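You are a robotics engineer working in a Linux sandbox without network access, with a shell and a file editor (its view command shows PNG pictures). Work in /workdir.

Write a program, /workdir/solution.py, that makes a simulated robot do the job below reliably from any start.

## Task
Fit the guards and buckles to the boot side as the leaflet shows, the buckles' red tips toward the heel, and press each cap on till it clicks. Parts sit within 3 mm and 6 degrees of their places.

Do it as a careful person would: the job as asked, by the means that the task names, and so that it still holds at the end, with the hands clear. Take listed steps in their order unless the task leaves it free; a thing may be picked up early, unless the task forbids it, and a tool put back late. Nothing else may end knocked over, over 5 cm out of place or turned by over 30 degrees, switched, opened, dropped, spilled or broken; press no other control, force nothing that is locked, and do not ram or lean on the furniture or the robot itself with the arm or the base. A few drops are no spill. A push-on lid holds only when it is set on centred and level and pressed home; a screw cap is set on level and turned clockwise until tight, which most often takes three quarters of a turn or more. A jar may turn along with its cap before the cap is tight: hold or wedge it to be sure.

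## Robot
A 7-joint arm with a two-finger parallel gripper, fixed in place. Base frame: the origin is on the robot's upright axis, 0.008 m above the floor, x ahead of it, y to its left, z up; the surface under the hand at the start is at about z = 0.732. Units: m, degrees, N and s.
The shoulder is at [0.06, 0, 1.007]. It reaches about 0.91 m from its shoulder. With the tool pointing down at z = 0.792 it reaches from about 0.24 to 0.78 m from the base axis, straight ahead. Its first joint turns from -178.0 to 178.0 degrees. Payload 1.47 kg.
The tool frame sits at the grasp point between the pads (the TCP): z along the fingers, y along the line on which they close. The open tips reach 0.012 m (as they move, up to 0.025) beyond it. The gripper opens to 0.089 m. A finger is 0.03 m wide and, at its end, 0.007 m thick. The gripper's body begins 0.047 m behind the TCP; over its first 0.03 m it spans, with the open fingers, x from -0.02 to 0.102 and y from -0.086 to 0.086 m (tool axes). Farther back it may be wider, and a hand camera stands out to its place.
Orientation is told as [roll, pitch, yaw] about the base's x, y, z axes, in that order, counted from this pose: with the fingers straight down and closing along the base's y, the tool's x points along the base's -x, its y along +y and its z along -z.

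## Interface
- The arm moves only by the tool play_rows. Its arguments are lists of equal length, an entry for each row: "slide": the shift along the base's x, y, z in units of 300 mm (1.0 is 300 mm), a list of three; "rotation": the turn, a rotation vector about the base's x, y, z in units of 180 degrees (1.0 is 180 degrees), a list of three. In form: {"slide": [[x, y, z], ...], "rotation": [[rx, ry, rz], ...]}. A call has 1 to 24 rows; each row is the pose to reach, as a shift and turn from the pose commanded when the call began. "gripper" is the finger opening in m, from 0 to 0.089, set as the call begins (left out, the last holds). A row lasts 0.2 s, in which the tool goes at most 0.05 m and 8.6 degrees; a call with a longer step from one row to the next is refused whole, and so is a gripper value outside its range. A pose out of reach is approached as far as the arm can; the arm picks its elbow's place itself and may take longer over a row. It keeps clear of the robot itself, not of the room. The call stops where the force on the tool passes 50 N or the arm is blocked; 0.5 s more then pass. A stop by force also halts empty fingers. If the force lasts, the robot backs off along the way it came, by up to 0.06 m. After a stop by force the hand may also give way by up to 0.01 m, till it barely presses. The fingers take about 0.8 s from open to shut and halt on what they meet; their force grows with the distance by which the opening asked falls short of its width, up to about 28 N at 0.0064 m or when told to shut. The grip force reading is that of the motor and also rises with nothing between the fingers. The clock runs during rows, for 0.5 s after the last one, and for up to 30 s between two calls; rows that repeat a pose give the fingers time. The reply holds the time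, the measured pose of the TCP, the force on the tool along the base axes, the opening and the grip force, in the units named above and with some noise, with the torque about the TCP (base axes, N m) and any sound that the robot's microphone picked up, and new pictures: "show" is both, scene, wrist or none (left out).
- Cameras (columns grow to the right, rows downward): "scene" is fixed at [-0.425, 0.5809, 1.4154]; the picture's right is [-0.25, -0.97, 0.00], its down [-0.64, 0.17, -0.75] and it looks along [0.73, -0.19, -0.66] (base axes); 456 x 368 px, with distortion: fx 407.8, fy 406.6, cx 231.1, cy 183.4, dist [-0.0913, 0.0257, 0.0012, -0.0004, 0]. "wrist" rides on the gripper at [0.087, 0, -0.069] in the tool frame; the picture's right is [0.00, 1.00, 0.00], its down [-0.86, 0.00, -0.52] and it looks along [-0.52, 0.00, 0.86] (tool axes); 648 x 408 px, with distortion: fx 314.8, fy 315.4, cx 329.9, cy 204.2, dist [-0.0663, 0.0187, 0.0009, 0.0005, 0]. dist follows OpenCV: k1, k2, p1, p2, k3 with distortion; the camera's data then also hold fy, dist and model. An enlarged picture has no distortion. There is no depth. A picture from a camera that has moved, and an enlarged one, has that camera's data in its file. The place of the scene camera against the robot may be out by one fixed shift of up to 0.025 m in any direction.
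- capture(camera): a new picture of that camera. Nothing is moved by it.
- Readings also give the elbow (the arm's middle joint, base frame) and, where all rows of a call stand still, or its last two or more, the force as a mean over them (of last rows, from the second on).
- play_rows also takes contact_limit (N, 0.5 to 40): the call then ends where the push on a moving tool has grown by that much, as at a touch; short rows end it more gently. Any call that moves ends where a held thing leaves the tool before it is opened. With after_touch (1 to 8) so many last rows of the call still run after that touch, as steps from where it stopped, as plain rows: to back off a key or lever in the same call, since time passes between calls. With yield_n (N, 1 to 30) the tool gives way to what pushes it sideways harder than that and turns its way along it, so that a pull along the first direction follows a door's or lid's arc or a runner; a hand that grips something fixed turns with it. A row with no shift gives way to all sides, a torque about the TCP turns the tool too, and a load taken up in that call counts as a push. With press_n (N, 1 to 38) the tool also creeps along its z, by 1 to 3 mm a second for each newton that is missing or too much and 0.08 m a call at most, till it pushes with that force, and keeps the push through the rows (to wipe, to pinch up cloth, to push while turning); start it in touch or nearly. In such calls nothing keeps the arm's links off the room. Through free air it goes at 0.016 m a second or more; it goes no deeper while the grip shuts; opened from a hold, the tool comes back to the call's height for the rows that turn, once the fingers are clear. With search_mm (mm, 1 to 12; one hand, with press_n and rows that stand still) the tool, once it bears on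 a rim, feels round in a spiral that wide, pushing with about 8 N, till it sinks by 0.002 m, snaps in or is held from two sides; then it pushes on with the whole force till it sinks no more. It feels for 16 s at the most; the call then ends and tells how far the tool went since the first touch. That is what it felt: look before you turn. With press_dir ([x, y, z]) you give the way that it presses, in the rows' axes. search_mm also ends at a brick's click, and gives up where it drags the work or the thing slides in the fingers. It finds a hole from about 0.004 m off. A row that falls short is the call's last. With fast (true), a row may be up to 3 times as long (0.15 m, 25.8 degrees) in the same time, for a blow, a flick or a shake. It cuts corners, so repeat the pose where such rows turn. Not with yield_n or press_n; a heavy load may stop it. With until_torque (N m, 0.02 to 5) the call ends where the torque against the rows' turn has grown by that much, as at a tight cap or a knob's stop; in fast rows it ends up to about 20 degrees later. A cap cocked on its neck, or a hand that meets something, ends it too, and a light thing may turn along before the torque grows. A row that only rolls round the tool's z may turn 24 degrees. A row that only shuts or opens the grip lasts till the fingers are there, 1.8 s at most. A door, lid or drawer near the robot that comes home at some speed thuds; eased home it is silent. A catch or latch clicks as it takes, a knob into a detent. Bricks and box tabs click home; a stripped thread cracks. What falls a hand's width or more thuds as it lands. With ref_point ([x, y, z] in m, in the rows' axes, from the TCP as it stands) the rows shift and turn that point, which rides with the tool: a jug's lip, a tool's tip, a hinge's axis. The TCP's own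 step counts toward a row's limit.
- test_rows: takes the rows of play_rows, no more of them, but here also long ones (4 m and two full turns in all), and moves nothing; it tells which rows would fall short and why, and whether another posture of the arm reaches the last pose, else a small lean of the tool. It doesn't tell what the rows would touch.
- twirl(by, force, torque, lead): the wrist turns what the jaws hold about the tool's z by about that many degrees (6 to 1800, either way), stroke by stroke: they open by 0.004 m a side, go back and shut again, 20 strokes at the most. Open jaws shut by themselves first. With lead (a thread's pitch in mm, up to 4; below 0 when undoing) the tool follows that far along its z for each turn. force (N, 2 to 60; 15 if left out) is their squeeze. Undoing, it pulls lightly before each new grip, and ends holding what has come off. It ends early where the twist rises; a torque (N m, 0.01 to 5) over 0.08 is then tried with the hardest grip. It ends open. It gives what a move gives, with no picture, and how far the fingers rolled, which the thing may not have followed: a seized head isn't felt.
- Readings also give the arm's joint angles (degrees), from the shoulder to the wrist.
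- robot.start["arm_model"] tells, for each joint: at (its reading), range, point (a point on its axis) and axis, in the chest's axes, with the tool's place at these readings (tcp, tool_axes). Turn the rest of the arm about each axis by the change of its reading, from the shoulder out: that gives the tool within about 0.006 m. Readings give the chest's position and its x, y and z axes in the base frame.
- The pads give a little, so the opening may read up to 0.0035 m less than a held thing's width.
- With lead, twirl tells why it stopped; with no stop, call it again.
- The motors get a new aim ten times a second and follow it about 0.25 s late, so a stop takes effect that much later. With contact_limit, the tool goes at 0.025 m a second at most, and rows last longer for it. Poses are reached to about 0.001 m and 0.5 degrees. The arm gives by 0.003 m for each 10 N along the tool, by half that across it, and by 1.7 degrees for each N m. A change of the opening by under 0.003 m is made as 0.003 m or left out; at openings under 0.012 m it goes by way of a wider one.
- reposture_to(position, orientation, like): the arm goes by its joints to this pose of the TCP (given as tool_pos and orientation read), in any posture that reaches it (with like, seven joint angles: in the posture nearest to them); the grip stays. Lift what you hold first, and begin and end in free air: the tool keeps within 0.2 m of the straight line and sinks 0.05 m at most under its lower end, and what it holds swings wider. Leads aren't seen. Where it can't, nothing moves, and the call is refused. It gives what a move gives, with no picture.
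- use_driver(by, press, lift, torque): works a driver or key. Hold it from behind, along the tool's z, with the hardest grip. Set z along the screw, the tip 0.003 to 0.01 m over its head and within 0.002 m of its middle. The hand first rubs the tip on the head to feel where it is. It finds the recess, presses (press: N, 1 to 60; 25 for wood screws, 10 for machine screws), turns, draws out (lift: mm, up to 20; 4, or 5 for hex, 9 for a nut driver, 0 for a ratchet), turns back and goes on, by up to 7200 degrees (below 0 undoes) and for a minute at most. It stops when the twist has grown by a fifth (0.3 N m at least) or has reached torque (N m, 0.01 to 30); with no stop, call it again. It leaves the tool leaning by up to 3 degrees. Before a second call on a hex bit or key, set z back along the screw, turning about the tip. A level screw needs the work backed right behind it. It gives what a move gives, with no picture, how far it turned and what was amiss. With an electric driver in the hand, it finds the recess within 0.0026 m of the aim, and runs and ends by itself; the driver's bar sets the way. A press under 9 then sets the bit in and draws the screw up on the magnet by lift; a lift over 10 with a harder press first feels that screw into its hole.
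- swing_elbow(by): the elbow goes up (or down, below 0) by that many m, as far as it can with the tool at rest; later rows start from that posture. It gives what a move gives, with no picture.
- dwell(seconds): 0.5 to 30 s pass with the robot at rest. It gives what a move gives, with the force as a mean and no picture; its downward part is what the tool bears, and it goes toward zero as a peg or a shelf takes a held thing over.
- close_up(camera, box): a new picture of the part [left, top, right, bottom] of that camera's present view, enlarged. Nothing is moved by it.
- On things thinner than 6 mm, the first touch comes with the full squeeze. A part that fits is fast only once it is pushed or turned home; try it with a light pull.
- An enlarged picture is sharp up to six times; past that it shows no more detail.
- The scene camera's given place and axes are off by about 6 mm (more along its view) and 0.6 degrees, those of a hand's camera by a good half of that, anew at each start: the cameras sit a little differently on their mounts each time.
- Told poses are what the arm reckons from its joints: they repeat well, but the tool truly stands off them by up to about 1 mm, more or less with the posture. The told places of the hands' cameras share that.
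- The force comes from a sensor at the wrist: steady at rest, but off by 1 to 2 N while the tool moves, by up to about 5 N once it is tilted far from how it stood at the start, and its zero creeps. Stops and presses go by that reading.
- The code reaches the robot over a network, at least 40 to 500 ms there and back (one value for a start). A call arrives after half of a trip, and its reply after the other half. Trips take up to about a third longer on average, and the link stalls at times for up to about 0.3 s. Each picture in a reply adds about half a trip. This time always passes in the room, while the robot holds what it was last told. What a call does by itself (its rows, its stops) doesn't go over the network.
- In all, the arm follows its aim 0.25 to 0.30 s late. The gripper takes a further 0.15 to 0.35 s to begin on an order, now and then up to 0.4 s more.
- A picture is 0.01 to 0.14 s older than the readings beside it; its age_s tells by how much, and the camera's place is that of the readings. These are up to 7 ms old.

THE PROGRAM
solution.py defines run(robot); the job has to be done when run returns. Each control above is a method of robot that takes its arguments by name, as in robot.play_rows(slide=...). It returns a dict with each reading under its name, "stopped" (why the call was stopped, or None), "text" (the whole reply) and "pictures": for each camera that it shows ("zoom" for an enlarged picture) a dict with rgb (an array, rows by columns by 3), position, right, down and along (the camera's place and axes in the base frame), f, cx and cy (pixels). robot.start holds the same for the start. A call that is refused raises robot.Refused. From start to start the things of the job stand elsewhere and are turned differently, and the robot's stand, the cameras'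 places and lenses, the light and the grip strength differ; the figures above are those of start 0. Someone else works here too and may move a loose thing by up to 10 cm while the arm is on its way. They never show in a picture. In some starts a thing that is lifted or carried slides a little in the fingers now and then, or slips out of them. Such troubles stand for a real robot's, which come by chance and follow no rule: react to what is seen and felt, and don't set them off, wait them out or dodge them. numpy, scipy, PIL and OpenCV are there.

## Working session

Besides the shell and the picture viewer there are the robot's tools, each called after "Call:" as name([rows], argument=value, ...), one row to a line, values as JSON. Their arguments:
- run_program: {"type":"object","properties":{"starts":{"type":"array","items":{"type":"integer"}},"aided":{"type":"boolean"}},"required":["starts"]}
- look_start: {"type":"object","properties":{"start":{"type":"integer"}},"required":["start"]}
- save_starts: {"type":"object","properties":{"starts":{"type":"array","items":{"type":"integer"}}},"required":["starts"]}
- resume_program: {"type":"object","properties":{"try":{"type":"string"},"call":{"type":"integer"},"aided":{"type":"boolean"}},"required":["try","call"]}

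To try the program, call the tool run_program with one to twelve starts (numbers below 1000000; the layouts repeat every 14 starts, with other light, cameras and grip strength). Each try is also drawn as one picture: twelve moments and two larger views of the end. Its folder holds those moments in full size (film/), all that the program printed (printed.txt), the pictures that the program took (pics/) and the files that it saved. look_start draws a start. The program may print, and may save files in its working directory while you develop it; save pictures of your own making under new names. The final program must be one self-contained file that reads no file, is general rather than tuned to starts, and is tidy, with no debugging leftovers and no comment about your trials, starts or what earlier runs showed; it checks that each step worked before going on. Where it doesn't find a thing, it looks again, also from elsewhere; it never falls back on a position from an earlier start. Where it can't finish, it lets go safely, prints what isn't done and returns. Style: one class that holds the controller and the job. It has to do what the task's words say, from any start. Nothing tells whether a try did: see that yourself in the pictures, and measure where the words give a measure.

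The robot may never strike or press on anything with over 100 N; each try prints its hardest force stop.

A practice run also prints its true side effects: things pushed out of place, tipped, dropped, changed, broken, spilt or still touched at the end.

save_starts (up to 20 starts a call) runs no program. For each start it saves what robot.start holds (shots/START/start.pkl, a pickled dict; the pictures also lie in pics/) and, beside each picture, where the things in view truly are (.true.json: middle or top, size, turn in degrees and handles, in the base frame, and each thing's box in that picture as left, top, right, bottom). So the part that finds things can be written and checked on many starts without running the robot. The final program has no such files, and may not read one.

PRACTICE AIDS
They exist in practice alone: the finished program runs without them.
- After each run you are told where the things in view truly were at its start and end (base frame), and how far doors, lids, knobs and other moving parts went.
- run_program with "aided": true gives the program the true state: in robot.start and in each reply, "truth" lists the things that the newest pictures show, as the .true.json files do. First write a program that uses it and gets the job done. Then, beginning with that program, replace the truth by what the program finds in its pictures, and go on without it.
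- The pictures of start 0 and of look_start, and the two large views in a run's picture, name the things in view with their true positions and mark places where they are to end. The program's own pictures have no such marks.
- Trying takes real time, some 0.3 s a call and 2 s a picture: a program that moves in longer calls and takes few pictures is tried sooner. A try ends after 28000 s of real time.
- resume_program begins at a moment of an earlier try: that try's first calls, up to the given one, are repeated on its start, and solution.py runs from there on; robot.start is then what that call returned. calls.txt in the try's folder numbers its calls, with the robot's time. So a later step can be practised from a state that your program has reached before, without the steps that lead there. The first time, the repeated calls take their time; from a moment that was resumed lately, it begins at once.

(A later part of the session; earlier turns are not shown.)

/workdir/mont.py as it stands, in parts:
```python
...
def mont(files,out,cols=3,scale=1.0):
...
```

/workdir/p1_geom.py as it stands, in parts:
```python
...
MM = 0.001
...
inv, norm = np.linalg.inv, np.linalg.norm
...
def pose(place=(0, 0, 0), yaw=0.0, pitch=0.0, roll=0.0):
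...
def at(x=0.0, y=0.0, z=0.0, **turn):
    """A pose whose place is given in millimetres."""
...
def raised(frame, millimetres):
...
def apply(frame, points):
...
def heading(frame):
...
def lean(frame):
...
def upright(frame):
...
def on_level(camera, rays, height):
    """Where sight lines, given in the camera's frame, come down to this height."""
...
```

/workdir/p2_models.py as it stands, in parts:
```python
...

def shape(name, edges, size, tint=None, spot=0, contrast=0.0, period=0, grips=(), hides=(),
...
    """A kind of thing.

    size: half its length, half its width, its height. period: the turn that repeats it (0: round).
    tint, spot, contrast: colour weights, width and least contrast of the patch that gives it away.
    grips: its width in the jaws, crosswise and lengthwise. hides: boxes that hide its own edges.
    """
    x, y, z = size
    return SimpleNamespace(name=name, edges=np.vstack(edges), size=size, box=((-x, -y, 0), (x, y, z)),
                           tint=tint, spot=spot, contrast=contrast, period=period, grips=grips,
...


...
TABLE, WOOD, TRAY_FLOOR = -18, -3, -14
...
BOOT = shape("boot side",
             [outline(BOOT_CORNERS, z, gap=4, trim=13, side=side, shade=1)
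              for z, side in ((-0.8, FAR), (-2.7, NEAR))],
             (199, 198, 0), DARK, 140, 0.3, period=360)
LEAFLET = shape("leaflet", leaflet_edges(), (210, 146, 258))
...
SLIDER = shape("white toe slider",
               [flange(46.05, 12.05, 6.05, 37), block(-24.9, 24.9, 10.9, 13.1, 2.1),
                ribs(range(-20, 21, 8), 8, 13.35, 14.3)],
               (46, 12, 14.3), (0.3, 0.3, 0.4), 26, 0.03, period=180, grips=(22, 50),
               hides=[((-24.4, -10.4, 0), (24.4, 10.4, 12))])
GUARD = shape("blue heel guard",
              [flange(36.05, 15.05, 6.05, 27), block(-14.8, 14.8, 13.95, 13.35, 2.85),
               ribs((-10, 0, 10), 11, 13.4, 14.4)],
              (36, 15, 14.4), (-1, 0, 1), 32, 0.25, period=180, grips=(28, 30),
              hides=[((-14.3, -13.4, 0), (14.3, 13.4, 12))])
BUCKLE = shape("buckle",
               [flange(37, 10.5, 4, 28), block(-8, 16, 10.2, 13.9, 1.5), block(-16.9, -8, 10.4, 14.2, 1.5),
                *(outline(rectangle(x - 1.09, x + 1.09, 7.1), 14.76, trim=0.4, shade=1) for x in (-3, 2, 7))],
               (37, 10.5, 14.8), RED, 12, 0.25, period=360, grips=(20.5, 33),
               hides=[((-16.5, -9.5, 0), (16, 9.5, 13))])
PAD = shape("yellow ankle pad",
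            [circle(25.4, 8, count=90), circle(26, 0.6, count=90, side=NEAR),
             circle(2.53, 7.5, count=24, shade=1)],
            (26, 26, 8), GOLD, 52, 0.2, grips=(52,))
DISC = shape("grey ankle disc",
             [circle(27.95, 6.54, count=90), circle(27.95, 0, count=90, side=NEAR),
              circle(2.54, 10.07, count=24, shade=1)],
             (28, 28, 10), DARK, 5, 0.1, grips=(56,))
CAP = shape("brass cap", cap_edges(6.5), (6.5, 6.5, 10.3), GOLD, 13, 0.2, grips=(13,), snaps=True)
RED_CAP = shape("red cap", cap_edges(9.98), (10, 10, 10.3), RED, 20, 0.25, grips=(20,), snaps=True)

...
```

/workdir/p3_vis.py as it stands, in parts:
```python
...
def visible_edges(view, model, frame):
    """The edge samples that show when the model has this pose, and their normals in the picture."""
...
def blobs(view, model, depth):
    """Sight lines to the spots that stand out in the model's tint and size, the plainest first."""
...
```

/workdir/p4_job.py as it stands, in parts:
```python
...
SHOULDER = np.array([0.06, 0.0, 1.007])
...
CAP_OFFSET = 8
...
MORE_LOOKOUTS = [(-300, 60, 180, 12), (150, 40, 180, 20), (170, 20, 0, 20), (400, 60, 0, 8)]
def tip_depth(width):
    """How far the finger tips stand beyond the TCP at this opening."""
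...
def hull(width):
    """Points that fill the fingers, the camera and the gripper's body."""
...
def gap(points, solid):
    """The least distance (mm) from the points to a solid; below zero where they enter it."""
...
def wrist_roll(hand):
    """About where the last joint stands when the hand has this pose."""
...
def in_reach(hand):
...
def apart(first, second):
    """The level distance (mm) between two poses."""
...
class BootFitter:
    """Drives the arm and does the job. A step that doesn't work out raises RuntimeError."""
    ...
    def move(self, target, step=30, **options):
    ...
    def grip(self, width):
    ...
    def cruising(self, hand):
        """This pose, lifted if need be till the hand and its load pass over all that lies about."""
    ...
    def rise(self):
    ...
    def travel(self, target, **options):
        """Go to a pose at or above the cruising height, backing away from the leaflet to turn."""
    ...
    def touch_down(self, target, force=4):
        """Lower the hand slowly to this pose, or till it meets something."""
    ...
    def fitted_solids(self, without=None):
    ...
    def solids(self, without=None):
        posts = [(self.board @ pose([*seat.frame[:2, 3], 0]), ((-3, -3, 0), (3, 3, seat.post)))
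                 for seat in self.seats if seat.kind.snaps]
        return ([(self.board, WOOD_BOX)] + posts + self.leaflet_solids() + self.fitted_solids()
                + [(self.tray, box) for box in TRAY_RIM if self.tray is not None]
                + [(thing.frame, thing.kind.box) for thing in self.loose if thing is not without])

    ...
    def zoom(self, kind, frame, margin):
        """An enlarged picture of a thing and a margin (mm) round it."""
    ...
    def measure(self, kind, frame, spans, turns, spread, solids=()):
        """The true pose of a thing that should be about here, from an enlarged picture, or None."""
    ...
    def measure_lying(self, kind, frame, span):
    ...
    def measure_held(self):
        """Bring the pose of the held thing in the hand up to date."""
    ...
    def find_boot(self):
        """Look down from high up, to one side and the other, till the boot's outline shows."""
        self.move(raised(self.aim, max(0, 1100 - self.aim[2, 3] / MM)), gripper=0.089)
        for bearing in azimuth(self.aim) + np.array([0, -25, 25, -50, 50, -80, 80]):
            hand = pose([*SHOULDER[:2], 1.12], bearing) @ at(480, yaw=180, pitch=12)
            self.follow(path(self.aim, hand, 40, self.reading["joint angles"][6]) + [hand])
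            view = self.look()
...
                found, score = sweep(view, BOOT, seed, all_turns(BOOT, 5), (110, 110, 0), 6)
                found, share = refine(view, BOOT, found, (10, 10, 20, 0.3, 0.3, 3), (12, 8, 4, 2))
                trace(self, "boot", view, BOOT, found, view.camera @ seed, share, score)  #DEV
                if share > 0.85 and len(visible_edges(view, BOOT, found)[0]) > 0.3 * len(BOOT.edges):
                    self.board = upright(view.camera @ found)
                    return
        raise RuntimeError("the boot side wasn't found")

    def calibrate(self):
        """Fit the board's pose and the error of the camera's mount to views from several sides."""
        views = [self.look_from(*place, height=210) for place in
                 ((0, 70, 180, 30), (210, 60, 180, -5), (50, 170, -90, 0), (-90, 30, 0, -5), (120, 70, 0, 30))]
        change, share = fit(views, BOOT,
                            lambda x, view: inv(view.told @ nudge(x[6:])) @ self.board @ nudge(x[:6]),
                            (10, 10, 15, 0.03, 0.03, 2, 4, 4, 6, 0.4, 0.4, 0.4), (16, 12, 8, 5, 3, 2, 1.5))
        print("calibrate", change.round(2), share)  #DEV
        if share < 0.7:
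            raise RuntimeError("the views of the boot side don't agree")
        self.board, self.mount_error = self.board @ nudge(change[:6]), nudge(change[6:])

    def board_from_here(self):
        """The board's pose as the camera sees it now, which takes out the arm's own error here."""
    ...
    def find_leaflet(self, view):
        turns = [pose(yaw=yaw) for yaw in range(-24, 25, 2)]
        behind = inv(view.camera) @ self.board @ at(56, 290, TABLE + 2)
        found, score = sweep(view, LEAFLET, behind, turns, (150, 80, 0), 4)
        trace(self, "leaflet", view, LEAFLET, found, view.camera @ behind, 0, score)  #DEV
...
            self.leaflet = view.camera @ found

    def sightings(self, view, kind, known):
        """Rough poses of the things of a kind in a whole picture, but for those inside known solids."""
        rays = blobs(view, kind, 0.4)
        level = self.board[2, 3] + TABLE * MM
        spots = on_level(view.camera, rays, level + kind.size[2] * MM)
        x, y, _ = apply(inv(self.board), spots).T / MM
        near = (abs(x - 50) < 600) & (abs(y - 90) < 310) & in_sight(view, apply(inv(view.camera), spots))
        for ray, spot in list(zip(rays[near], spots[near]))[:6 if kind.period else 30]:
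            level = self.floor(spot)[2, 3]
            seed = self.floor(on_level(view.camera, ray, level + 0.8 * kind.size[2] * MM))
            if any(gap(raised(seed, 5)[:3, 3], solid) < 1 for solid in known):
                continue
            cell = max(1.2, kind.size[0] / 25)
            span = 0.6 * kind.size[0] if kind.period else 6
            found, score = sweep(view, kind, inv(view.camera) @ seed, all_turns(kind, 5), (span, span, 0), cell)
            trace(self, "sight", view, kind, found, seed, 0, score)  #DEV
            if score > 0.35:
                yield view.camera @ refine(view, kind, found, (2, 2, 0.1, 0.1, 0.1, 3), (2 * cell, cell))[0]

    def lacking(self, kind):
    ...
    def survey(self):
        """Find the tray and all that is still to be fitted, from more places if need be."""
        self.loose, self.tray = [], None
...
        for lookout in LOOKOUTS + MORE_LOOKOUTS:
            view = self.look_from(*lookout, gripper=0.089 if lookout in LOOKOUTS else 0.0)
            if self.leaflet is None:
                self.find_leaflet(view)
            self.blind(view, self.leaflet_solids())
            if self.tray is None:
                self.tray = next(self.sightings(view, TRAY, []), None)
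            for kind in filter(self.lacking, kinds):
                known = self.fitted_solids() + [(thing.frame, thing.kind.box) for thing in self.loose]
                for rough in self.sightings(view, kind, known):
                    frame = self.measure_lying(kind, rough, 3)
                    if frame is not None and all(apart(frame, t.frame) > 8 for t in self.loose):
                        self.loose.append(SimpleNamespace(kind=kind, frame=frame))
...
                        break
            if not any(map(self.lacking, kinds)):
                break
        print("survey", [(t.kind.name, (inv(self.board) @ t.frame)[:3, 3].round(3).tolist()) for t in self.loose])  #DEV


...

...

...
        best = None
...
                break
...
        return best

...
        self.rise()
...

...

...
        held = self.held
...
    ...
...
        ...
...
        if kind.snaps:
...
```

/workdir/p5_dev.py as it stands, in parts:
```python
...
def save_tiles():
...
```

View /workdir/runs/010_start10/tiles0.jpg

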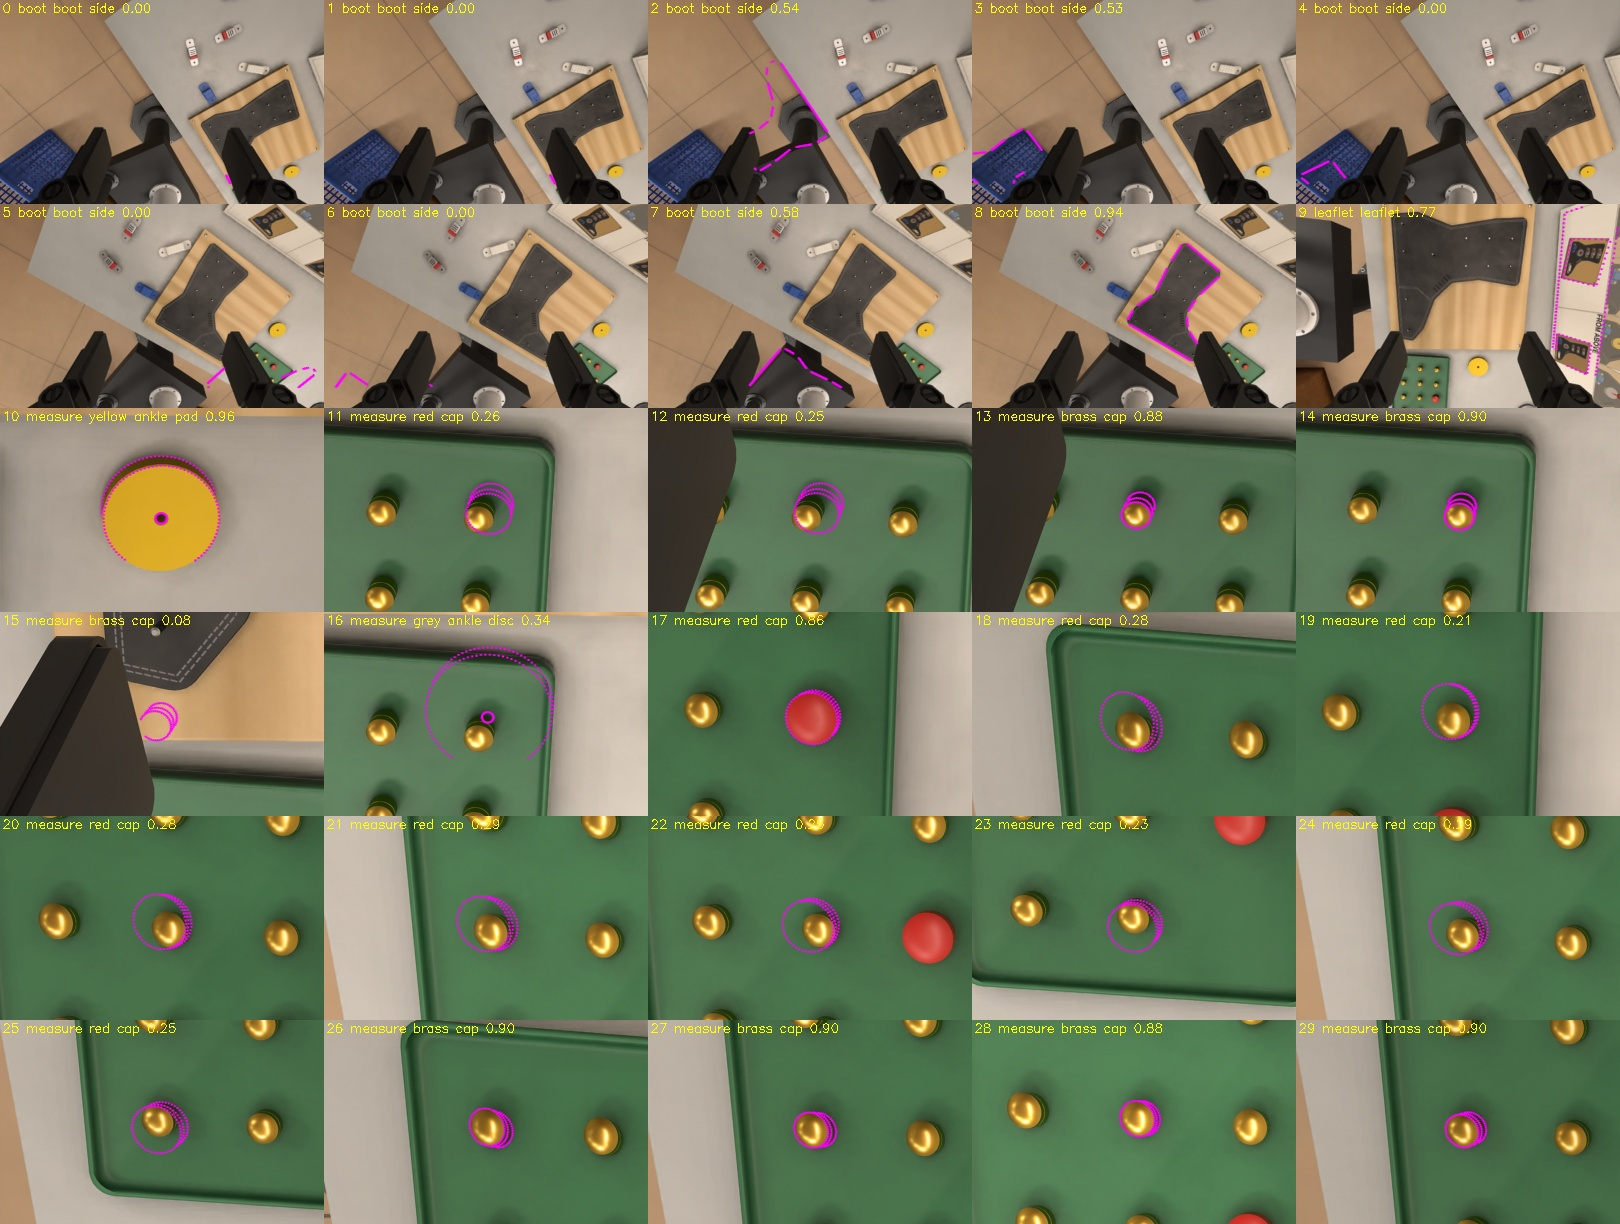

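```bash
cd /workdir && python3 - <<'E'
s=open('p4_job.py').read()
s=s.replace("LOOKOUTS = [(40, 60, 0, 20), (310, 60, 0, 12), (-190, 60, 180, 12)]","LOOKOUTS = [(300, 60, 0, 12), (40, 60, 0, 20), (-190, 60, 180, 12)]")
s=s.replace('''            for ray in blobs(view, BOOT, 0.47)[:6]:
                seed = inv(view.camera) @ pose(on_level(view.camera, ray, 0.76))
''','''            spots = on_level(view.camera, blobs(view, BOOT, 0.47), 0.76)
            for spot in spots[abs(norm((spots - SHOULDER)[:, :2], axis=1) - 0.5) < 0.25][:6]:
                seed = inv(view.camera) @ pose(spot)
''')
s=s.replace("((50, 150, -90, 5), (210, 60, 180, -5), (0, 30, 180, 32), (110, 70, 0, 32), (-90, 30, 0, -5))","((0, 70, 180, 30), (210, 60, 180, -5), (50, 170, -90, 0), (-90, 30, 0, -5), (120, 70, 0, 30))")
s=s.replace("kinds = (GUARD, PAD, BUCKLE, RED_CAP, CAP, SLIDER, DISC)","kinds = (GUARD, PAD, CAP, RED_CAP, BUCKLE, SLIDER, DISC)")
s=s.replace('''                        self.loose.append(SimpleNamespace(kind=kind, frame=frame))
''','''                        self.loose.append(SimpleNamespace(kind=kind, frame=frame))
                    if not self.lacking(kind):
                        break
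''')
s=s.replace('''        if score > 0.35:
            self.leaflet = view.camera @ found''','''        if score > 0.5 and len(visible_edges(view, LEAFLET, found)[0]) > 0.4 * len(LEAFLET.edges):
            self.leaflet = view.camera @ found''')
s+='''    # ------------------------------------------------------------ taking

    def grasps(self, kind, frame):
        """Ways to take a thing that lies here, with a cost; only ready ones let it be fitted at once."""
        for turn, pitch, play in product(range(0, 360, 90 if kind.period else 15), range(-25, 51, 5), (14, 7)):
            lengthwise = bool(kind.period and turn % 180)
            width = kind.grips[lengthwise]
            over = 13 * np.clip(pitch / 25, -1, 1) if pitch else CAP_OFFSET * (kind is CAP)
            tips = (4 if kind.period else 1.4) + (15 - abs(over)) * abs(np.sin(np.radians(pitch)))
            hand = upright(frame) @ at(z=tips, yaw=turn, pitch=pitch) @ at(-over, 0, tip_depth(width - 2))
            ready = not (lengthwise or pitch)
            roll = abs(wrist_roll(hand))
            cost = (30 * (not ready) + 0.5 * abs(pitch) + 14 - play + max(0, roll - 125)
                    + abs(wrist_roll(hand) - wrist_roll(self.aim)) / 90)
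            if roll < 160 and in_reach(hand):
                yield SimpleNamespace(hand=hand, width=width, opening=width + play, ready=ready, cost=cost)

    def best_grasp(self, thing):
        best = None
        solids = self.solids(without=thing)
        for grasp in sorted(self.grasps(thing.kind, thing.frame), key=lambda g: g.cost):
            if best and grasp.cost > best.cost:
                break
            points = apply(grasp.hand, hull(grasp.opening))
            gaps = np.array([gap(points, solid) for solid in solids])
            grasp.cost += 3 * (np.maximum(5 - gaps, 0) ** 2).sum()
            if gaps.min() > 0.5 and (not best or grasp.cost < best.cost):
                best = grasp
        if not best:
            raise RuntimeError(f"the fingers can't get at the {thing.kind.name}")
        return best

    def pick(self, thing):
        """Take a loose thing after a last look at it; tells whether the grip is one to fit it with."""
        kind = thing.kind
        grasp = self.best_grasp(thing)
        print("pick", kind.name, self.reading["time_s"], Rotation.from_matrix((inv(self.board) @ grasp.hand)[:3, :3]).as_euler("ZYX", degrees=True), grasp.opening, grasp.ready, round(grasp.cost, 1))  #DEV
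        self.travel(self.cruising(grasp.hand), gripper=grasp.opening * MM)
        frame = self.measure_lying(kind, thing.frame, 8)
        if frame is None:
            raise RuntimeError(f"the {kind.name} isn't where it was")
        hand = upright(frame) @ inv(upright(thing.frame)) @ grasp.hand
        self.move(raised(hand, 26))
        self.move(hand, step=5, contact_limit=6)
        print("   down", (inv(hand) @ self.hand)[:3, 3] / MM, self.reading["joint angles"], self.reading["stopped"])  #DEV
        if norm((self.hand - hand)[:3, 3]) > 2.5 * MM:
            raise RuntimeError(f"the fingers didn't get down to the {kind.name}")
        self.grip(grasp.width - 9)
        print("   width", self.width, self.reading["force"])  #DEV
        if not -4.5 < self.width - grasp.width < 2:
            self.grip(grasp.opening)
            raise RuntimeError(f"the fingers missed the {kind.name}")
        self.loose.remove(thing)
        self.held = SimpleNamespace(kind=kind, width=grasp.width, frame=inv(self.hand) @ frame)
        if not kind.period:
            self.held.frame = inv(self.hand) @ pose(frame[:3, 3], heading(self.hand))
        self.held.frame[1, 3] = 0
        self.rise()
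        return grasp.ready

    def let_go(self, play=8):
        width, self.held = self.held.width, None
        self.grip(width + play)

    def put_down(self):
        """Set the held thing level on a free spot of the bare wood, where it is easy to take."""
        held = self.held
        spots = [self.board @ at(x, y, WOOD) for x, y in ((140, 90), (160, 30), (140, 150))]
        spot = max(spots, key=lambda s: min([90] + [apart(s, t.frame) for t in self.loose]))
        spot = min((spot @ pose(yaw=yaw) for yaw in (0, 180)),
                   key=lambda s: abs(wrist_roll(s @ inv(held.frame))))
        self.travel(self.cruising(spot @ inv(held.frame)))
        try:
            self.measure_held()
        finally:
            hand = spot @ inv(held.frame)
            self.move(raised(hand, 10), step=5, contact_limit=6)
            self.touch_down(raised(hand, -2))
            self.let_go(14)
            self.rise()
        self.loose.append(SimpleNamespace(kind=held.kind, frame=spot))
        return self.loose[-1]

    # ------------------------------------------------------------ fitting

    def held_well(self):
        """Whether the held thing stands straight, and a cap far enough forward to clear its part."""
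        frame = self.held.frame
        return lean(frame) < 6 and (self.held.kind is not CAP or frame[0, 3] > 4.8 * MM)

    def carry_to(self, seat):
        """Bring the held thing over its seat; gives its pose there, as the camera sees the board."""
        if seat.kind is CAP:
            yaws = [0 if seat.frame[0, 3] < seat.base.frame[0, 3] else 180]
        else:
            yaws = [0] if seat.kind.period == 360 else [0, 180]
        place = min((seat.frame @ pose(yaw=yaw) for yaw in yaws), key=lambda p: abs(
            wrist_roll(self.board @ p @ inv(self.held.frame)) - wrist_roll(self.aim)))
        self.travel(self.cruising(raised(self.board @ place @ inv(self.held.frame), 25)))
        self.measure_held()
        return self.board_from_here() @ place

    def set_on(self, seat, place):
        """Lower the held thing onto its posts, feeling for them if it lands on top."""
        rest = 1.5 if seat.kind in (CAP, RED_CAP) else 0
        post = seat.post - seat.frame[2, 3] / MM

        def height():
            return (inv(place) @ self.hand @ self.held.frame)[2, 3] / MM - rest

        hand = place @ inv(self.held.frame)
        self.move(raised(hand, post + 4))
        self.touch_down(raised(hand, rest - 0.5))
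        print("   in", (inv(place) @ self.hand @ self.held.frame)[:3, 3] / MM, self.reading["force"], self.reading["joint angles"], self.reading["stopped"])  #DEV
        if height() > 1.5:
            self.play([self.aim] * 3, press_n=4, search_mm=4, press_dir=[0, 0, -1])
            print("   search", (inv(place) @ self.hand @ self.held.frame)[:3, 3] / MM, self.reading["force"], self.reading["text"].split("chest axes")[-1].split("\\n")[1:])  #DEV
        self.measure_held()
        print("   seated", (inv(place) @ self.hand @ self.held.frame)[:3, 3] / MM)  #DEV
        return height() < 2 and apart(self.hand @ self.held.frame, place) < 2

    def press_home(self, place):
        """Press on a cap's top with the shut fingers, harder if it doesn't click."""
        top = place @ at(-CAP_OFFSET, 0, CAP.size[2] + tip_depth(0))
        self.move(raised(self.aim, (top[2, 3] - self.aim[2, 3]) / MM + 6))
        self.grip(0)
        for force in (22, 38):
            self.move(raised(top, 4))
            self.touch_down(raised(top, -2 - 0.35 * force), force)
            print("   press", (inv(top) @ self.hand)[:3, 3] / MM, self.reading["force"], self.reading["stopped"], self.reading.get("heard"))  #DEV
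            if self.clicked:
                return

    def is_seated(self, seat):
        """Whether a picture shows the thing down on its seat."""
        place = self.board @ seat.frame
        above = [solid for solid in self.fitted_solids(seat) if solid[0][2, 3] > place[2, 3] + MM]
        frame = self.measure(seat.kind, place, (2.5, 2.5, 0), [np.eye(4)], (1, 1, 0.3, 0.5, 0.5, 1), above)
        return frame is not None and norm((frame - place)[:3, 3]) < 2.5 * MM

    def fill(self, seat):
        """Fetch what belongs on a seat, and fit it."""
        kind = seat.kind
        things = [thing for thing in self.loose if thing.kind is kind]
        if not things:
            raise RuntimeError(f"no {kind.name} was found")
        ready = self.pick(min(things, key=lambda thing: apart(thing.frame, self.board)))
        self.clicked = False
        for _ in range(5):
            place = self.carry_to(seat) if ready else None
            if not (ready and self.held_well()):
                ready = self.pick(self.put_down())
            elif self.set_on(seat, place):
                break
        else:
            raise RuntimeError(f"the {kind.name} wouldn't go onto its post")
        self.let_go()
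        if kind in (CAP, RED_CAP):
            self.press_home(place)
        self.rise()
        seat.done = self.is_seated(seat)
        if not seat.done:
            raise RuntimeError(f"the {kind.name} isn't on its seat")

    def work(self):
        self.find_boot()
        self.calibrate()
        self.survey()
        for seat in self.seats:
            for _ in range(6):
                try:
                    self.fill(seat)
                    break
                except RuntimeError as trouble:
                    print(f"{trouble}; looking again")
                    if self.held:
                        self.put_down()
                    self.survey()
            else:
                return


def run(robot):
    job = BootFitter(robot)
    try:
        job.work()
    finally:
        save_tiles()
        print([s.done for s in job.seats])
'''
s=s.replace("self.loose.remove(thing)","self.loose = [other for other in self.loose if other is not thing]")
s=s.replace("seat.kind in (CAP, RED_CAP)","seat.kind.snaps").replace("if kind in (CAP, RED_CAP)","if kind.snaps").replace("if seat.kind is CAP or seat.kind is RED_CAP","if seat.kind.snaps")
open('p4_job.py','w').write(s)
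s=open('p2_models.py').read()
s=s.replace("period=0, grips=(), hides=()):","period=0, grips=(), hides=(),\n          snaps=False):").replace("hides=hides)","hides=hides, snaps=snaps)").replace("grips=(13,))","grips=(13,), snaps=True)").replace("grips=(20,))","grips=(20,), snaps=True)")
open('p2_models.py','w').write(s)
E
cat > build.sh <<'E'
#!/bin/bash
cd /workdir
if [ "$1" = final ]; then cat p1_geom.py p2_models.py p3_vis.py p4_job.py | grep -v '#DEV' > solution.py
else cat p1_geom.py p2_models.py p3_vis.py p4_job.py p5_dev.py > solution.py; fi
python3 -B -c "import solution" && wc -l solution.py
E
chmod +x build.sh; ./build.sh
```

```text
932 solution.py
```

Call:
run_program(starts=[10])

```text
start 10: the program ran to its end; ended at 455 s after 372 calls; force stops 0; side effects: none; picture: runs/011_start10/film.png
truly, at the start (base frame, m): blue heel guard middle [0.365, 0.317, 0.75], turned -81.0 degrees; white toe slider middle [0.513, 0.326, 0.75], turned -35.0 degrees; lever buckle middle [0.477, 0.45, 0.75], turned 0.0 degrees; lever buckle middle [0.369, 0.448, 0.75], turned 80.0 degrees; lever buckle middle [0.528, 0.538, 0.75], turned -4.0 degrees; yellow ankle pad middle [0.53, -0.097, 0.747], turned 131.0 degrees; grey ankle disc middle [0.683, -0.226, 0.748], turned 52.0 degrees; brass rivet cap middle [0.339, -0.119, 0.752], turned -88.0 degrees; brass rivet cap middle [0.34, -0.162, 0.752], turned -88.0 degrees; brass rivet cap middle [0.342, -0.205, 0.752], turned -88.0 degrees; brass rivet cap middle [0.343, -0.248, 0.752], turned -88.0 degrees; brass rivet cap middle [0.382, -0.117, 0.752], turned -88.0 degrees; brass rivet cap middle [0.383, -0.16, 0.752], turned -88.0 degrees; brass rivet cap middle [0.385, -0.203, 0.752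], turned -88.0 degrees; brass rivet cap middle [0.386, -0.246, 0.752], turned -88.0 degrees; brass rivet cap middle [0.424, -0.115, 0.752], turned -88.0 degrees
truly, at the end (base frame, m): blue heel guard middle [0.332, 0.193, 0.768], turned -84.0 degrees; white toe slider middle [0.348, 0.027, 0.768], turned -84.0 degrees; lever buckle middle [0.477, 0.45, 0.75], turned 0.0 degrees; lever buckle middle [0.369, 0.448, 0.75], turned 80.0 degrees; lever buckle middle [0.528, 0.538, 0.75], turned -4.0 degrees; yellow ankle pad middle [0.53, -0.097, 0.747], turned 131.0 degrees; grey ankle disc middle [0.683, -0.226, 0.748], turned 52.0 degrees; brass rivet cap middle [0.339, -0.119, 0.752], turned -88.0 degrees; brass rivet cap middle [0.34, -0.162, 0.752], turned -88.0 degrees; brass rivet cap middle [0.342, -0.205, 0.752], turned -88.0 degrees; brass rivet cap middle [0.343, -0.248, 0.752], turned -88.0 degrees; brass rivet cap middle [0.497, 0.0, 0.764], turned -4.0 degrees; brass rivet cap middle [0.383, -0.16, 0.752], turned -88.0 degrees; brass rivet cap middle [0.385, -0.203, 0.752], turned -88.0 degrees; brass rivet cap middle [0.386, -0.246, 0.752], turned -88.0 degrees; brass rivet cap middle [0.344, 0.064, 0.77], turned -93.0 degrees
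. ] share 0.82 score 0.88 n 92
  [172] sight brass cap: at [366.7 -10.1 -14. ] -0.0 d [1.2 1.2 0. ] [ 0. -0. -0.] share 0.00 score 0.76 n 94
  [172] measure brass cap: at [365.  -10.3 -14. ] 0.0 d [ 0.3 -0.5  0. ] [ 0.3 -0.3  0. ] share 0.34 score 0.41 n 94
  [173] sight brass cap: at [213.5 207.8 -18. ] -0.0 d [-6.  6.  0.] [ 0. -0. -0.] share 0.00 score 0.27 n 68
  [173] sight red cap: at [367.8  -9.1 -14. ] -0.0 d [1.2 0.  0. ] [ 0. -0. -0.] share 0.00 score 0.94 n 92
  [173] measure red cap: at [367.8  -8.2 -13.6] -0.0 d [-0.2  0.7  0.4] [-0.2 -0.1 -0. ] share 0.80 score 0.88 n 92
  [174] sight grey ankle disc: at [417.5 242.6 -18. ] -0.0 d [-0.  -1.2  0. ] [ 0. -0. -0.] share 0.00 score 0.79 n 155
  [174] measure grey ankle disc: at [417.2 243.8 -17.9] -0.0 d [0.  0.6 0. ] [ 0.  -0.1 -0. ] share 0.96 score 0.86 n 155
  [175] sight brass cap: at [173.8  80.6  -3. ] -0.0 d [ 2.4  0.  -0. ] [-0. -0. -0.] share 0.00 score 0.71 n 94
  [175] measure brass cap: at [174.4  81.2  -2.9] 0.0 d [0.2 0.3 0.1] [0.4 0.3 0. ] share 0.41 score 0.57 n 96
  [176] sight buckle: at [-358.7  166.1  -18. ] 80.0 d [ 1.5 11.8  0. ] [ 0.  0. 80.] share 0.00 score 0.63 n 259
  [176] measure buckle: at [-358.6  166.6  -17.7] 80.4 d [-0.6  0.7  0.3] [ 0.2 -0.  -0.2] share 0.80 score 0.72 n 259
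  [177] sight buckle: at [-284.7    0.4  -18. ] 165.0 d [-11.8   4.4   0. ] [  0.   0. 165.] share 0.00 score 0.60 n 257
  [177] measure buckle: at [-285.1   -0.4  -17.6] 164.5 d [0.2 0.5 0.4] [ 0. -0.  1.] share 0.82 score 0.77 n 257
  [178] sight buckle: at [-276.7  106.8  -18. ] 85.0 d [ 1.5 11.8  0. ] [ 0.  0. 85.] share 0.00 score 0.54 n 259
  [178] measure buckle: at [-276.3  107.   -17.7] 83.9 d [-0.5  0.   0.3] [ 0.  -0.   0.1] share 0.92 score 0.87 n 259
survey [('yellow ankle pad', [0.274, 0.104, -0.018]), ('brass cap', [0.277, -0.089, -0.014]), ('brass cap', [0.32, -0.091, -0.014]), ('brass cap', [0.363, -0.094, -0.014]), ('brass cap', [0.322, -0.048, -0.014]), ('brass cap', [0.365, -0.051, -0.014]), ('brass cap', [0.405, -0.097, -0.014]), ('brass cap', [0.408, -0.054, -0.014]), ('brass cap', [0.325, -0.005, -0.014]), ('red cap', [0.368, -0.008, -0.014]), ('grey ankle disc', [0.417, 0.244, -0.018]), ('brass cap', [0.174, 0.081, -0.003]), ('buckle', [-0.359, 0.167, -0.018]), ('buckle', [-0.285, -0.0, -0.018]), ('buckle', [-0.276, 0.107, -0.018])]
[np.True_, np.True_, np.True_, False, False, False, False, False, False, False, False, False, False, False, False, False, False, False]
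```

```bash
cd /workdir && grep -v " sight \|^survey" runs/011_start10/printed.txt | sed -n '/^pick/,$p' | head -75 | cut -c1-190; ls runs/011_start10
```

```text
pick white toe slider 42.2 [-131.     -0.04    0.08] 36 True 0.7
  [29] measure white toe slider: at [-149.5  129.5  -17.8] 49.0 d [-0.5 -1.1  0. ] [ 0.7  0.2 -0. ] share 0.88 score 0.93 n 365
   down [ 0.28 -0.23  0.46] [3.3, 38.5, 36.4, 106.0, -30.9, 45.7, 91.1] None
   width 21.9 [-0.2, 0.1, 0.1]
  [30] measure white toe slider: at [131.6 -65.4  32. ] 0.3 d [-0.2 -0.  -0.3] [1.  0.4 0.2] share 0.81 score 0.85 n 286
  [31] board boot side: at [-0.8 -0.1  0.3] -0.1 d [-0.8 -0.1  0.3] [ 0.   0.  -0.1] share 1.00 score 0.00 n 68
   in [0.32 0.01 0.26] [-0.2, -0.1, 0.4] [-25.7, -14.8, 35.1, 164.0, 16.7, 30.1, 78.2] stopped in row 14: the force on the tool changed by as much as was asked; the commanded pose now lies o
  [32] measure white toe slider: at [131.4 -65.1   0.6] -0.1 d [0.1 0.2 0.1] [ 0.1  0.2 -0. ] share 0.79 score 0.76 n 287
   seated [0.39 0.21 0.39]
  [33] measure white toe slider: at [131.4 -65.1   0.3] -0.0 d [-0.6 -0.1  0.3] [ 0.2  0.3 -0. ] share 0.87 score 0.88 n 365
pick blue heel guard 64.8 [ 3.08 -0.03 -0.08] 42 True 1.6
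  [34] measure blue heel guard: at [-154.7  -17.4  -17.3] 3.1 d [ 0.3 -0.1  0.5] [ 0.1 -0.3  0. ] share 0.95 score 0.95 n 290
   down [-0.27  0.14  0.51] [11.2, 17.9, 33.5, 134.7, -18.3, 31.4, -39.7] None
   width 28.099999999999998 [-0.2, 0.0, 0.2]
  [35] measure blue heel guard: at [-34.6 -63.6  32.9] 0.0 d [0.2 0.7 0.1] [-0.5 -0.   0. ] share 0.92 score 0.93 n 229
  [36] board boot side: at [-0.   0.5  0.2] -0.1 d [-0.   0.5  0.2] [ 0.  -0.  -0.1] share 0.97 score 0.00 n 63
   in [-0.35  0.47  0.67] [-0.3, 0.6, 2.0] [2.0, -5.7, 34.5, 156.7, 7.8, 28.1, -66.2] None
  [37] measure blue heel guard: at [-35.6 -63.3   0.7] 0.0 d [-0.1 -0.3 -0.1] [-0.  -0.1 -0. ] share 0.87 score 0.87 n 229
   seated [-0.49  0.19  0.61]
  [38] measure blue heel guard: at [-35.1 -63.9   0.8] -0.0 d [-0.1  0.1  0.8] [ 0.1 -0.1 -0. ] share 0.89 score 0.90 n 290
pick brass cap 88.3 [ 0.   -0.03 -0.08] 27 True 1.1
  [39] measure brass cap: at [280.8  -3.3 -13.3] 0.0 d [-1.   0.1  0.9] [ 1.6 -0.4  0. ] share 0.88 score 0.91 n 94
   down [ 0.2  -0.03 -0.59] [-17.2, 6.0, 0.8, 147.8, 0.0, 26.2, -112.2] None
   width 12.8 [-0.2, 0.0, 0.2]
  [40] measure brass cap: at [ 97.2 -65.   34. ] -0.1 d [ 2.5  0.5 -2.4] [ 0.4 -1.5  0. ] share 0.49 score 0.69 n 85
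  [41] board boot side: at [-0.4 -0.3  0.1] 0.0 d [-0.4 -0.3  0.1] [-0. -0.  0.] share 1.00 score 0.00 n 55
   in [ 0.26 -0.06  3.88] [0.0, -0.3, 0.5] [-2.5, -14.4, 18.4, 164.6, 12.4, 29.5, -91.4] stopped in row 8: the force on the tool changed by as much as was asked; the commanded pose now lies 
   search [ 1.1   0.14 -0.56] [0.7, -0.3, 0.9] ['stopped in row 3: it sank and bears again, or is held from two sides; the commanded pose is now the measured one']
  [42] measure brass cap: at [ 95.7 -64.9   5.2] 0.1 d [0.  0.2 2.7] [ -0.9 -18.1  -0.1] share 0.38 score 0.62 n 85
   seated [1.08 0.33 2.09]
   press [-0.24  1.45  0.8 ] [-1.4, -0.5, 2.5] stopped in row 13: the force on the tool changed by as much as was asked; the commanded pose now lies on the row's line, as far along as the to
  [43] measure brass cap: at [ 95.7 -65.    3.1] 0.0 d [0.7 0.  0.1] [-0.1 -0.7  0. ] share 0.64 score 0.87 n 53
pick brass cap 122.3 [ 0.   -0.03 -0.08] 27 True 0.4
  [44] measure brass cap: at [278.5 -45.8 -13.4] -0.0 d [-0.8  0.2  0.5] [ 0.1 -0.2 -0. ] share 0.85 score 0.91 n 94
   down [ 0.08 -0.85 -0.65] [-16.4, -0.2, -2.4, 155.9, 0.2, 24.4, -115.3] None
   width 12.8 [-0.1, -0.2, 0.1]
the brass cap slipped out of the fingers; looking again
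  [45] measure yellow ankle pad: at [274.2 103.3 -17.7] 0.0 d [0.3 0.2 0.3] [0.4 0.3 0. ] share 0.73 score 0.96 n 142
  [46] measure brass cap: at [276.7 -89.  -14. ] -0.0 d [1.5 0.5 0. ] [-0.5 -0.1 -0. ] share 0.95 score 0.91 n 94
  [47] measure brass cap: at [319.6 -91.7 -14. ] -0.0 d [2.1 0.7 0. ] [-0.6 -0.1 -0. ] share 0.92 score 0.90 n 96
  [48] measure brass cap: at [322.2 -48.8 -13.9] 0.0 d [2.  1.2 0.1] [-0.2 -0.  -0. ] share 0.94 score 0.89 n 94
  [49] measure brass cap: at [362.6 -94.5 -14. ] -0.0 d [1.5 0.6 0. ] [-0.6 -0.3 -0. ] share 0.91 score 0.91 n 96
  [50] measure brass cap: at [365.2 -51.6 -13.9] -0.0 d [-2.2  1.3  0.1] [-0.3 -0.1 -0. ] share 0.94 score 0.86 n 96
  [51] measure brass cap: at [405.5 -97.2 -14. ] -0.0 d [0.4 0.4 0. ] [-0.4 -0.3 -0. ] share 0.94 score 0.90 n 94
  [52] measure brass cap: at [408.2 -54.3 -14. ] 0.0 d [ 0.8  0.6 -0. ] [-0.4 -0.3  0. ] share 0.95 score 0.89 n 96
  [53] measure brass cap: at [364.7 -10.3 -14. ] -0.0 d [-0.1 -0.2  0. ] [-0. -0.  0.] share 0.43 score 0.40 n 94
  [54] measure brass cap: at [324.9  -5.9 -13.9] 0.0 d [-2.8  1.3  0.1] [-0.   0.2 -0. ] share 0.83 score 0.86 n 92
  [55] measure red cap: at [367.8  -8.5 -13.6] -0.0 d [-0.2  0.8  0.4] [-0.1 -0.2 -0. ] share 0.78 score 0.88 n 92
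  [56] measure grey ankle disc: at [417.2 243.5 -17.8] -0.0 d [0.3 0.3 0.2] [ 0.  -0.2 -0. ] share 0.96 score 0.86 n 155
  [57] measure brass cap: at [211.7 -62.8  -3. ] -0.0 d [ 0.9  3.  -0. ] [-0.  0. -0.] share 0.05 score 0.07 n 96
  [58] measure brass cap: at [-358.   154.6  -18. ] -0.0 d [ 0.6 -1.7  0. ] [ 0.1 -0.2 -0. ] share 0.38 score 0.35 n 96
  [59] measure brass cap: at [-273.6   -0.5  -18. ] -0.0 d [-0.6 -0.9  0. ] [ 0.5  0.1 -0. ] share 0.33 score 0.40 n 96
  [60] measure brass cap: at [-273.8   94.3  -18. ] -0.0 d [-0.4 -0.9 -0. ] [-0.1 -0.2 -0. ] share 0.35 score 0.48 n 94
  [61] measure brass cap: at [-104.1 -101.   -18. ] 0.0 d [ 0.   2.1 -0. ] [-0.  -0.1  0. ] share 0.17 score 0.16 n 94
  [62] measure buckle: at [-358.4  166.4  -17.7] 80.4 d [-0.5  0.9  0.2] [0.2 0.  0.2] share 0.82 score 0.72 n 259
  [63] measure buckle: at [-284.9   -0.5  -17.8] 164.5 d [0.3 0.6 0.2] [ 0.  -0.   0.8] share 0.79 score 0.75 n 257
  [64] measure buckle: at [-276.   106.8  -17.8] 83.9 d [-0.4  0.5  0.2] [-0.  -0.   0.1] share 0.90 score 0.87 n 256
  [65] measure brass cap: at [ 198.7 -105.9   -3.1] 0.0 d [ 0.  -2.3 -0.1] [-0.5 -0.2  0. ] share 0.88 score 0.79 n 94
pick brass cap 163.9 [150.     0.07   0.05] 27 True 39.0
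  [66] measure brass cap: at [ 198.3 -106.4   -2.5] -0.0 d [-0.4 -0.6  0.5] [ 0.6  0.2 -0. ] share 0.82 score 0.86 n 94
   down [ 0.2  -0.2   0.39] [-43.5, -22.7, 40.4, 170.7, 29.7, 30.3, 82.7] None
   width 12.8 [-0.1, -0.2, 0.2]
  [67] measure brass cap: at [168.4 -65.1  35.6] 179.9 d [0.4 0.2 0.8] [ -1.1 -16.2  -0.2] share 0.48 score 0.62 n 85
  [68] board boot side: at [-0.7 -0.1  0.1] -0.1 d [-0.7 -0.1  0.1] [ 0.   0.  -0.1] share 1.00 score 0.00 n 57
  [69] measure brass cap: at [143.7  91.2  44.9] 180.0 d [-3.4 -0.5 10.2] [ -0.6 -24.7  -0.1] share 0.57 score 0.74 n 66
pick brass cap 185.7 [-180.      0.03    0.08] 27 True 37.7
  [70] measure brass cap: at [146.1  90.8  -2.5] -180.0 d [-6.1 -0.8  0.5] [-0.1  0.5  0. ] share 0.94 score 0.87 n 94
   down [ 0.63  0.47 -0.62] [-50.0, 22.9, 51.9, 132.4, -30.8, 37.2, 109.3] None
   width 12.8 [-0.3, -0.4, 0.1]
  [71] measure brass cap: at [169.4 -65.   37. ] -179.8 d [0.4 0.1 0.6] [ -0.4 -16.2  -0.1] share 0.37 score 0.61 n 85
  [72] board boot side: at [-0.9 -0.   0.2] -0.1 d [-0.9 -0.   0.2] [ 0.  -0.  -0.1] share 1.00 score 0.00 n 58
  [73] measure brass cap: at [144.   91.   45.8] 179.7 d [-3.9 -0.3 10.4] [ -1.3 -24.7  -0.2] share 0.60 score 0.74 n 66
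pick brass cap 206.1 [-180.      0.03    0.08] 27 True 37.7
  [74] measure brass cap: at [146.6  88.3  -2.7] 180.0 d [-6.6  1.7  0.3] [-0.1  0.5 -0. ] share 0.91 score 0.89 n 94
   down [0.11 0.33 0.09] [-120.1, -24.7, 123.7, 132.8, 34.0, 37.9, 62.3] None
calls.txt
film
film.png
pics
printed.txt
solution.py
tiles0.jpg
tiles1.jpg
tiles2.jpg
tiles3.jpg
tiles4.jpg
tiles5.jpg
```

View /workdir/runs/011_start10/tiles1.jpg

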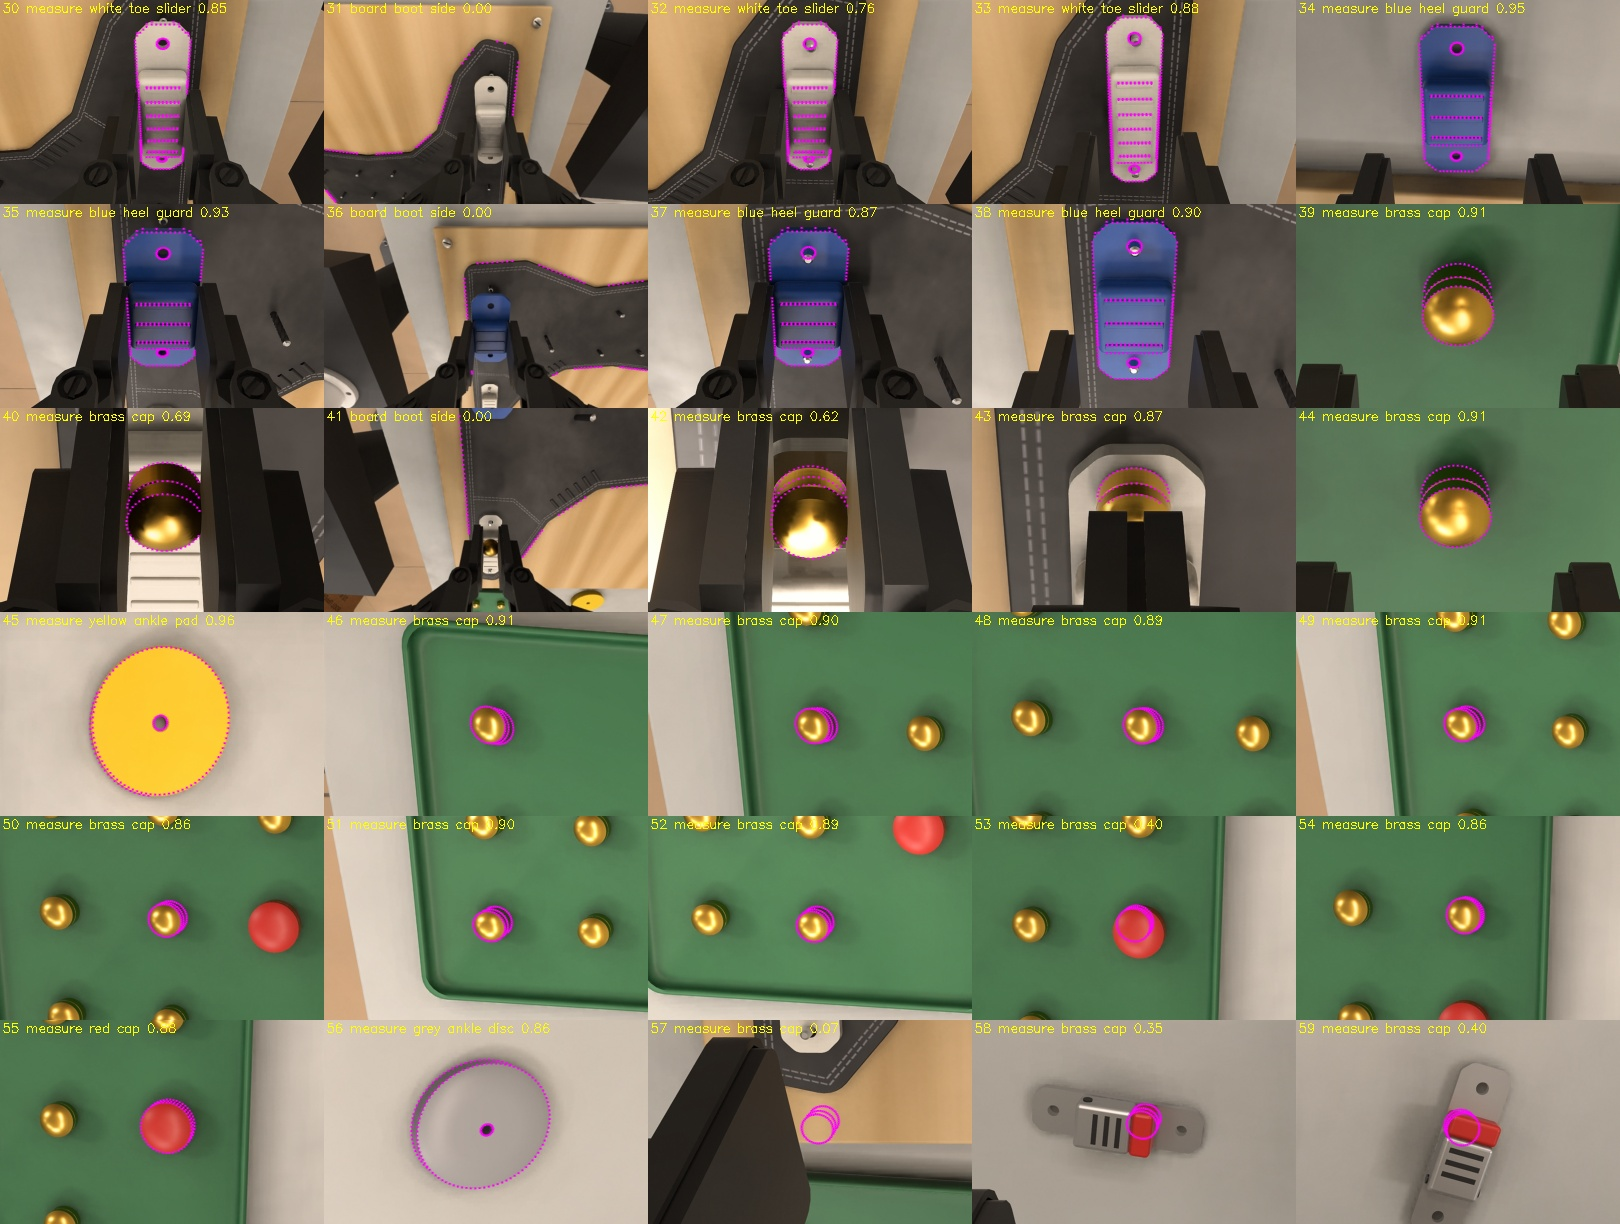

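```bash
cd /workdir && grep -n "close_up" runs/011_start10/calls.txt | sed -n '34,42p;60,72p' | cut -c1-120; sed -n '78,100p' runs/011_start10/calls.txt | cut -c1-150; grep -m1 "press " runs/011_start10/printed.txt
```

```text
103:103 142.2 s close_up
104:104 142.5 s close_up
105:105 142.8 s close_up
106:106 143.1 s close_up
107:107 143.4 s close_up
108:108 143.7 s close_up
109:109 143.9 s close_up
110:110 144.2 s close_up
111:111 144.5 s close_up
163:163 209.0 s close_up
169:169 217.1 s close_up
172:172 219.5 s close_up
178:178 229.3 s close_up
184:184 237.0 s close_up
187:187 239.5 s close_up
193:193 249.2 s close_up
199:199 257.1 s close_up
202:202 259.6 s close_up
208:208 269.2 s close_up
214:214 276.5 s close_up
222:222 292.2 s close_up
223:223 292.5 s close_up
78 98.1 s play_rows
79 100.2 s play_rows
80 100.4 s close_up
81 100.7 s capture
82 101.8 s play_rows
83 104.1 s play_rows
84 113.1 s play_rows
85 113.2 s close_up
86 114.7 s play_rows
87 115.6 s play_rows
88 117.0 s play_rows
89 117.9 s play_rows
90 121.2 s play_rows
91 122.3 s play_rows
92 122.5 s close_up
93 125.5 s play_rows
94 125.7 s close_up
95 126.7 s play_rows
96 128.7 s play_rows
97 130.2 s play_rows
98 131.7 s play_rows
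99 135.9 s play_rows
100 141.5 s play_rows
   press [-0.24  1.45  0.8 ] [-1.4, -0.5, 2.5] stopped in row 13: the force on the tool changed by as much as was asked; the commanded pose now lies on the row's line, as far along as the tool got snap
```

```bash
cd /workdir && ls runs/011_start10/pics | grep zoom.png | sed -n '30,36p;55,70p' | tr '\n' ' '; P=runs/011_start10/pics; python3 - <<'E'
import cv2,numpy as np,glob
from mont import mont
L=sorted(glob.glob('runs/011_start10/pics/*zoom.png'))
sel=[f for f in L if int(f.split('/')[-1][:3]) in (80,85,169,172,184,187,199,202)]
ims=[]
for f in sel:
    im=cv2.imread(f)[80:330,200:450]; im=(255*(im/255.)**.6).astype(np.uint8); im=cv2.resize(im,None,fx=1.7,fy=1.7,interpolation=cv2.INTER_CUBIC); cv2.putText(im,f[-12:-9],(3,15),0,.5,(0,255,255)); ims.append(im)
mont(ims,'tmp/m.png',4)
E
```

```text
102_zoom.png 110_zoom.png 112_zoom.png 122_zoom.png 123_zoom.png 124_zoom.png 125_zoom.png 163_zoom.png 166_zoom.png 173_zoom.png 180_zoom.png 183_zoom.png 190_zoom.png 197_zoom.png 200_zoom.png 207_zoom.png 213_zoom.png 217_zoom.png 223_zoom.png 230_zoom.png 233_zoom.png 240_zoom.png 246_zoom.png 
```

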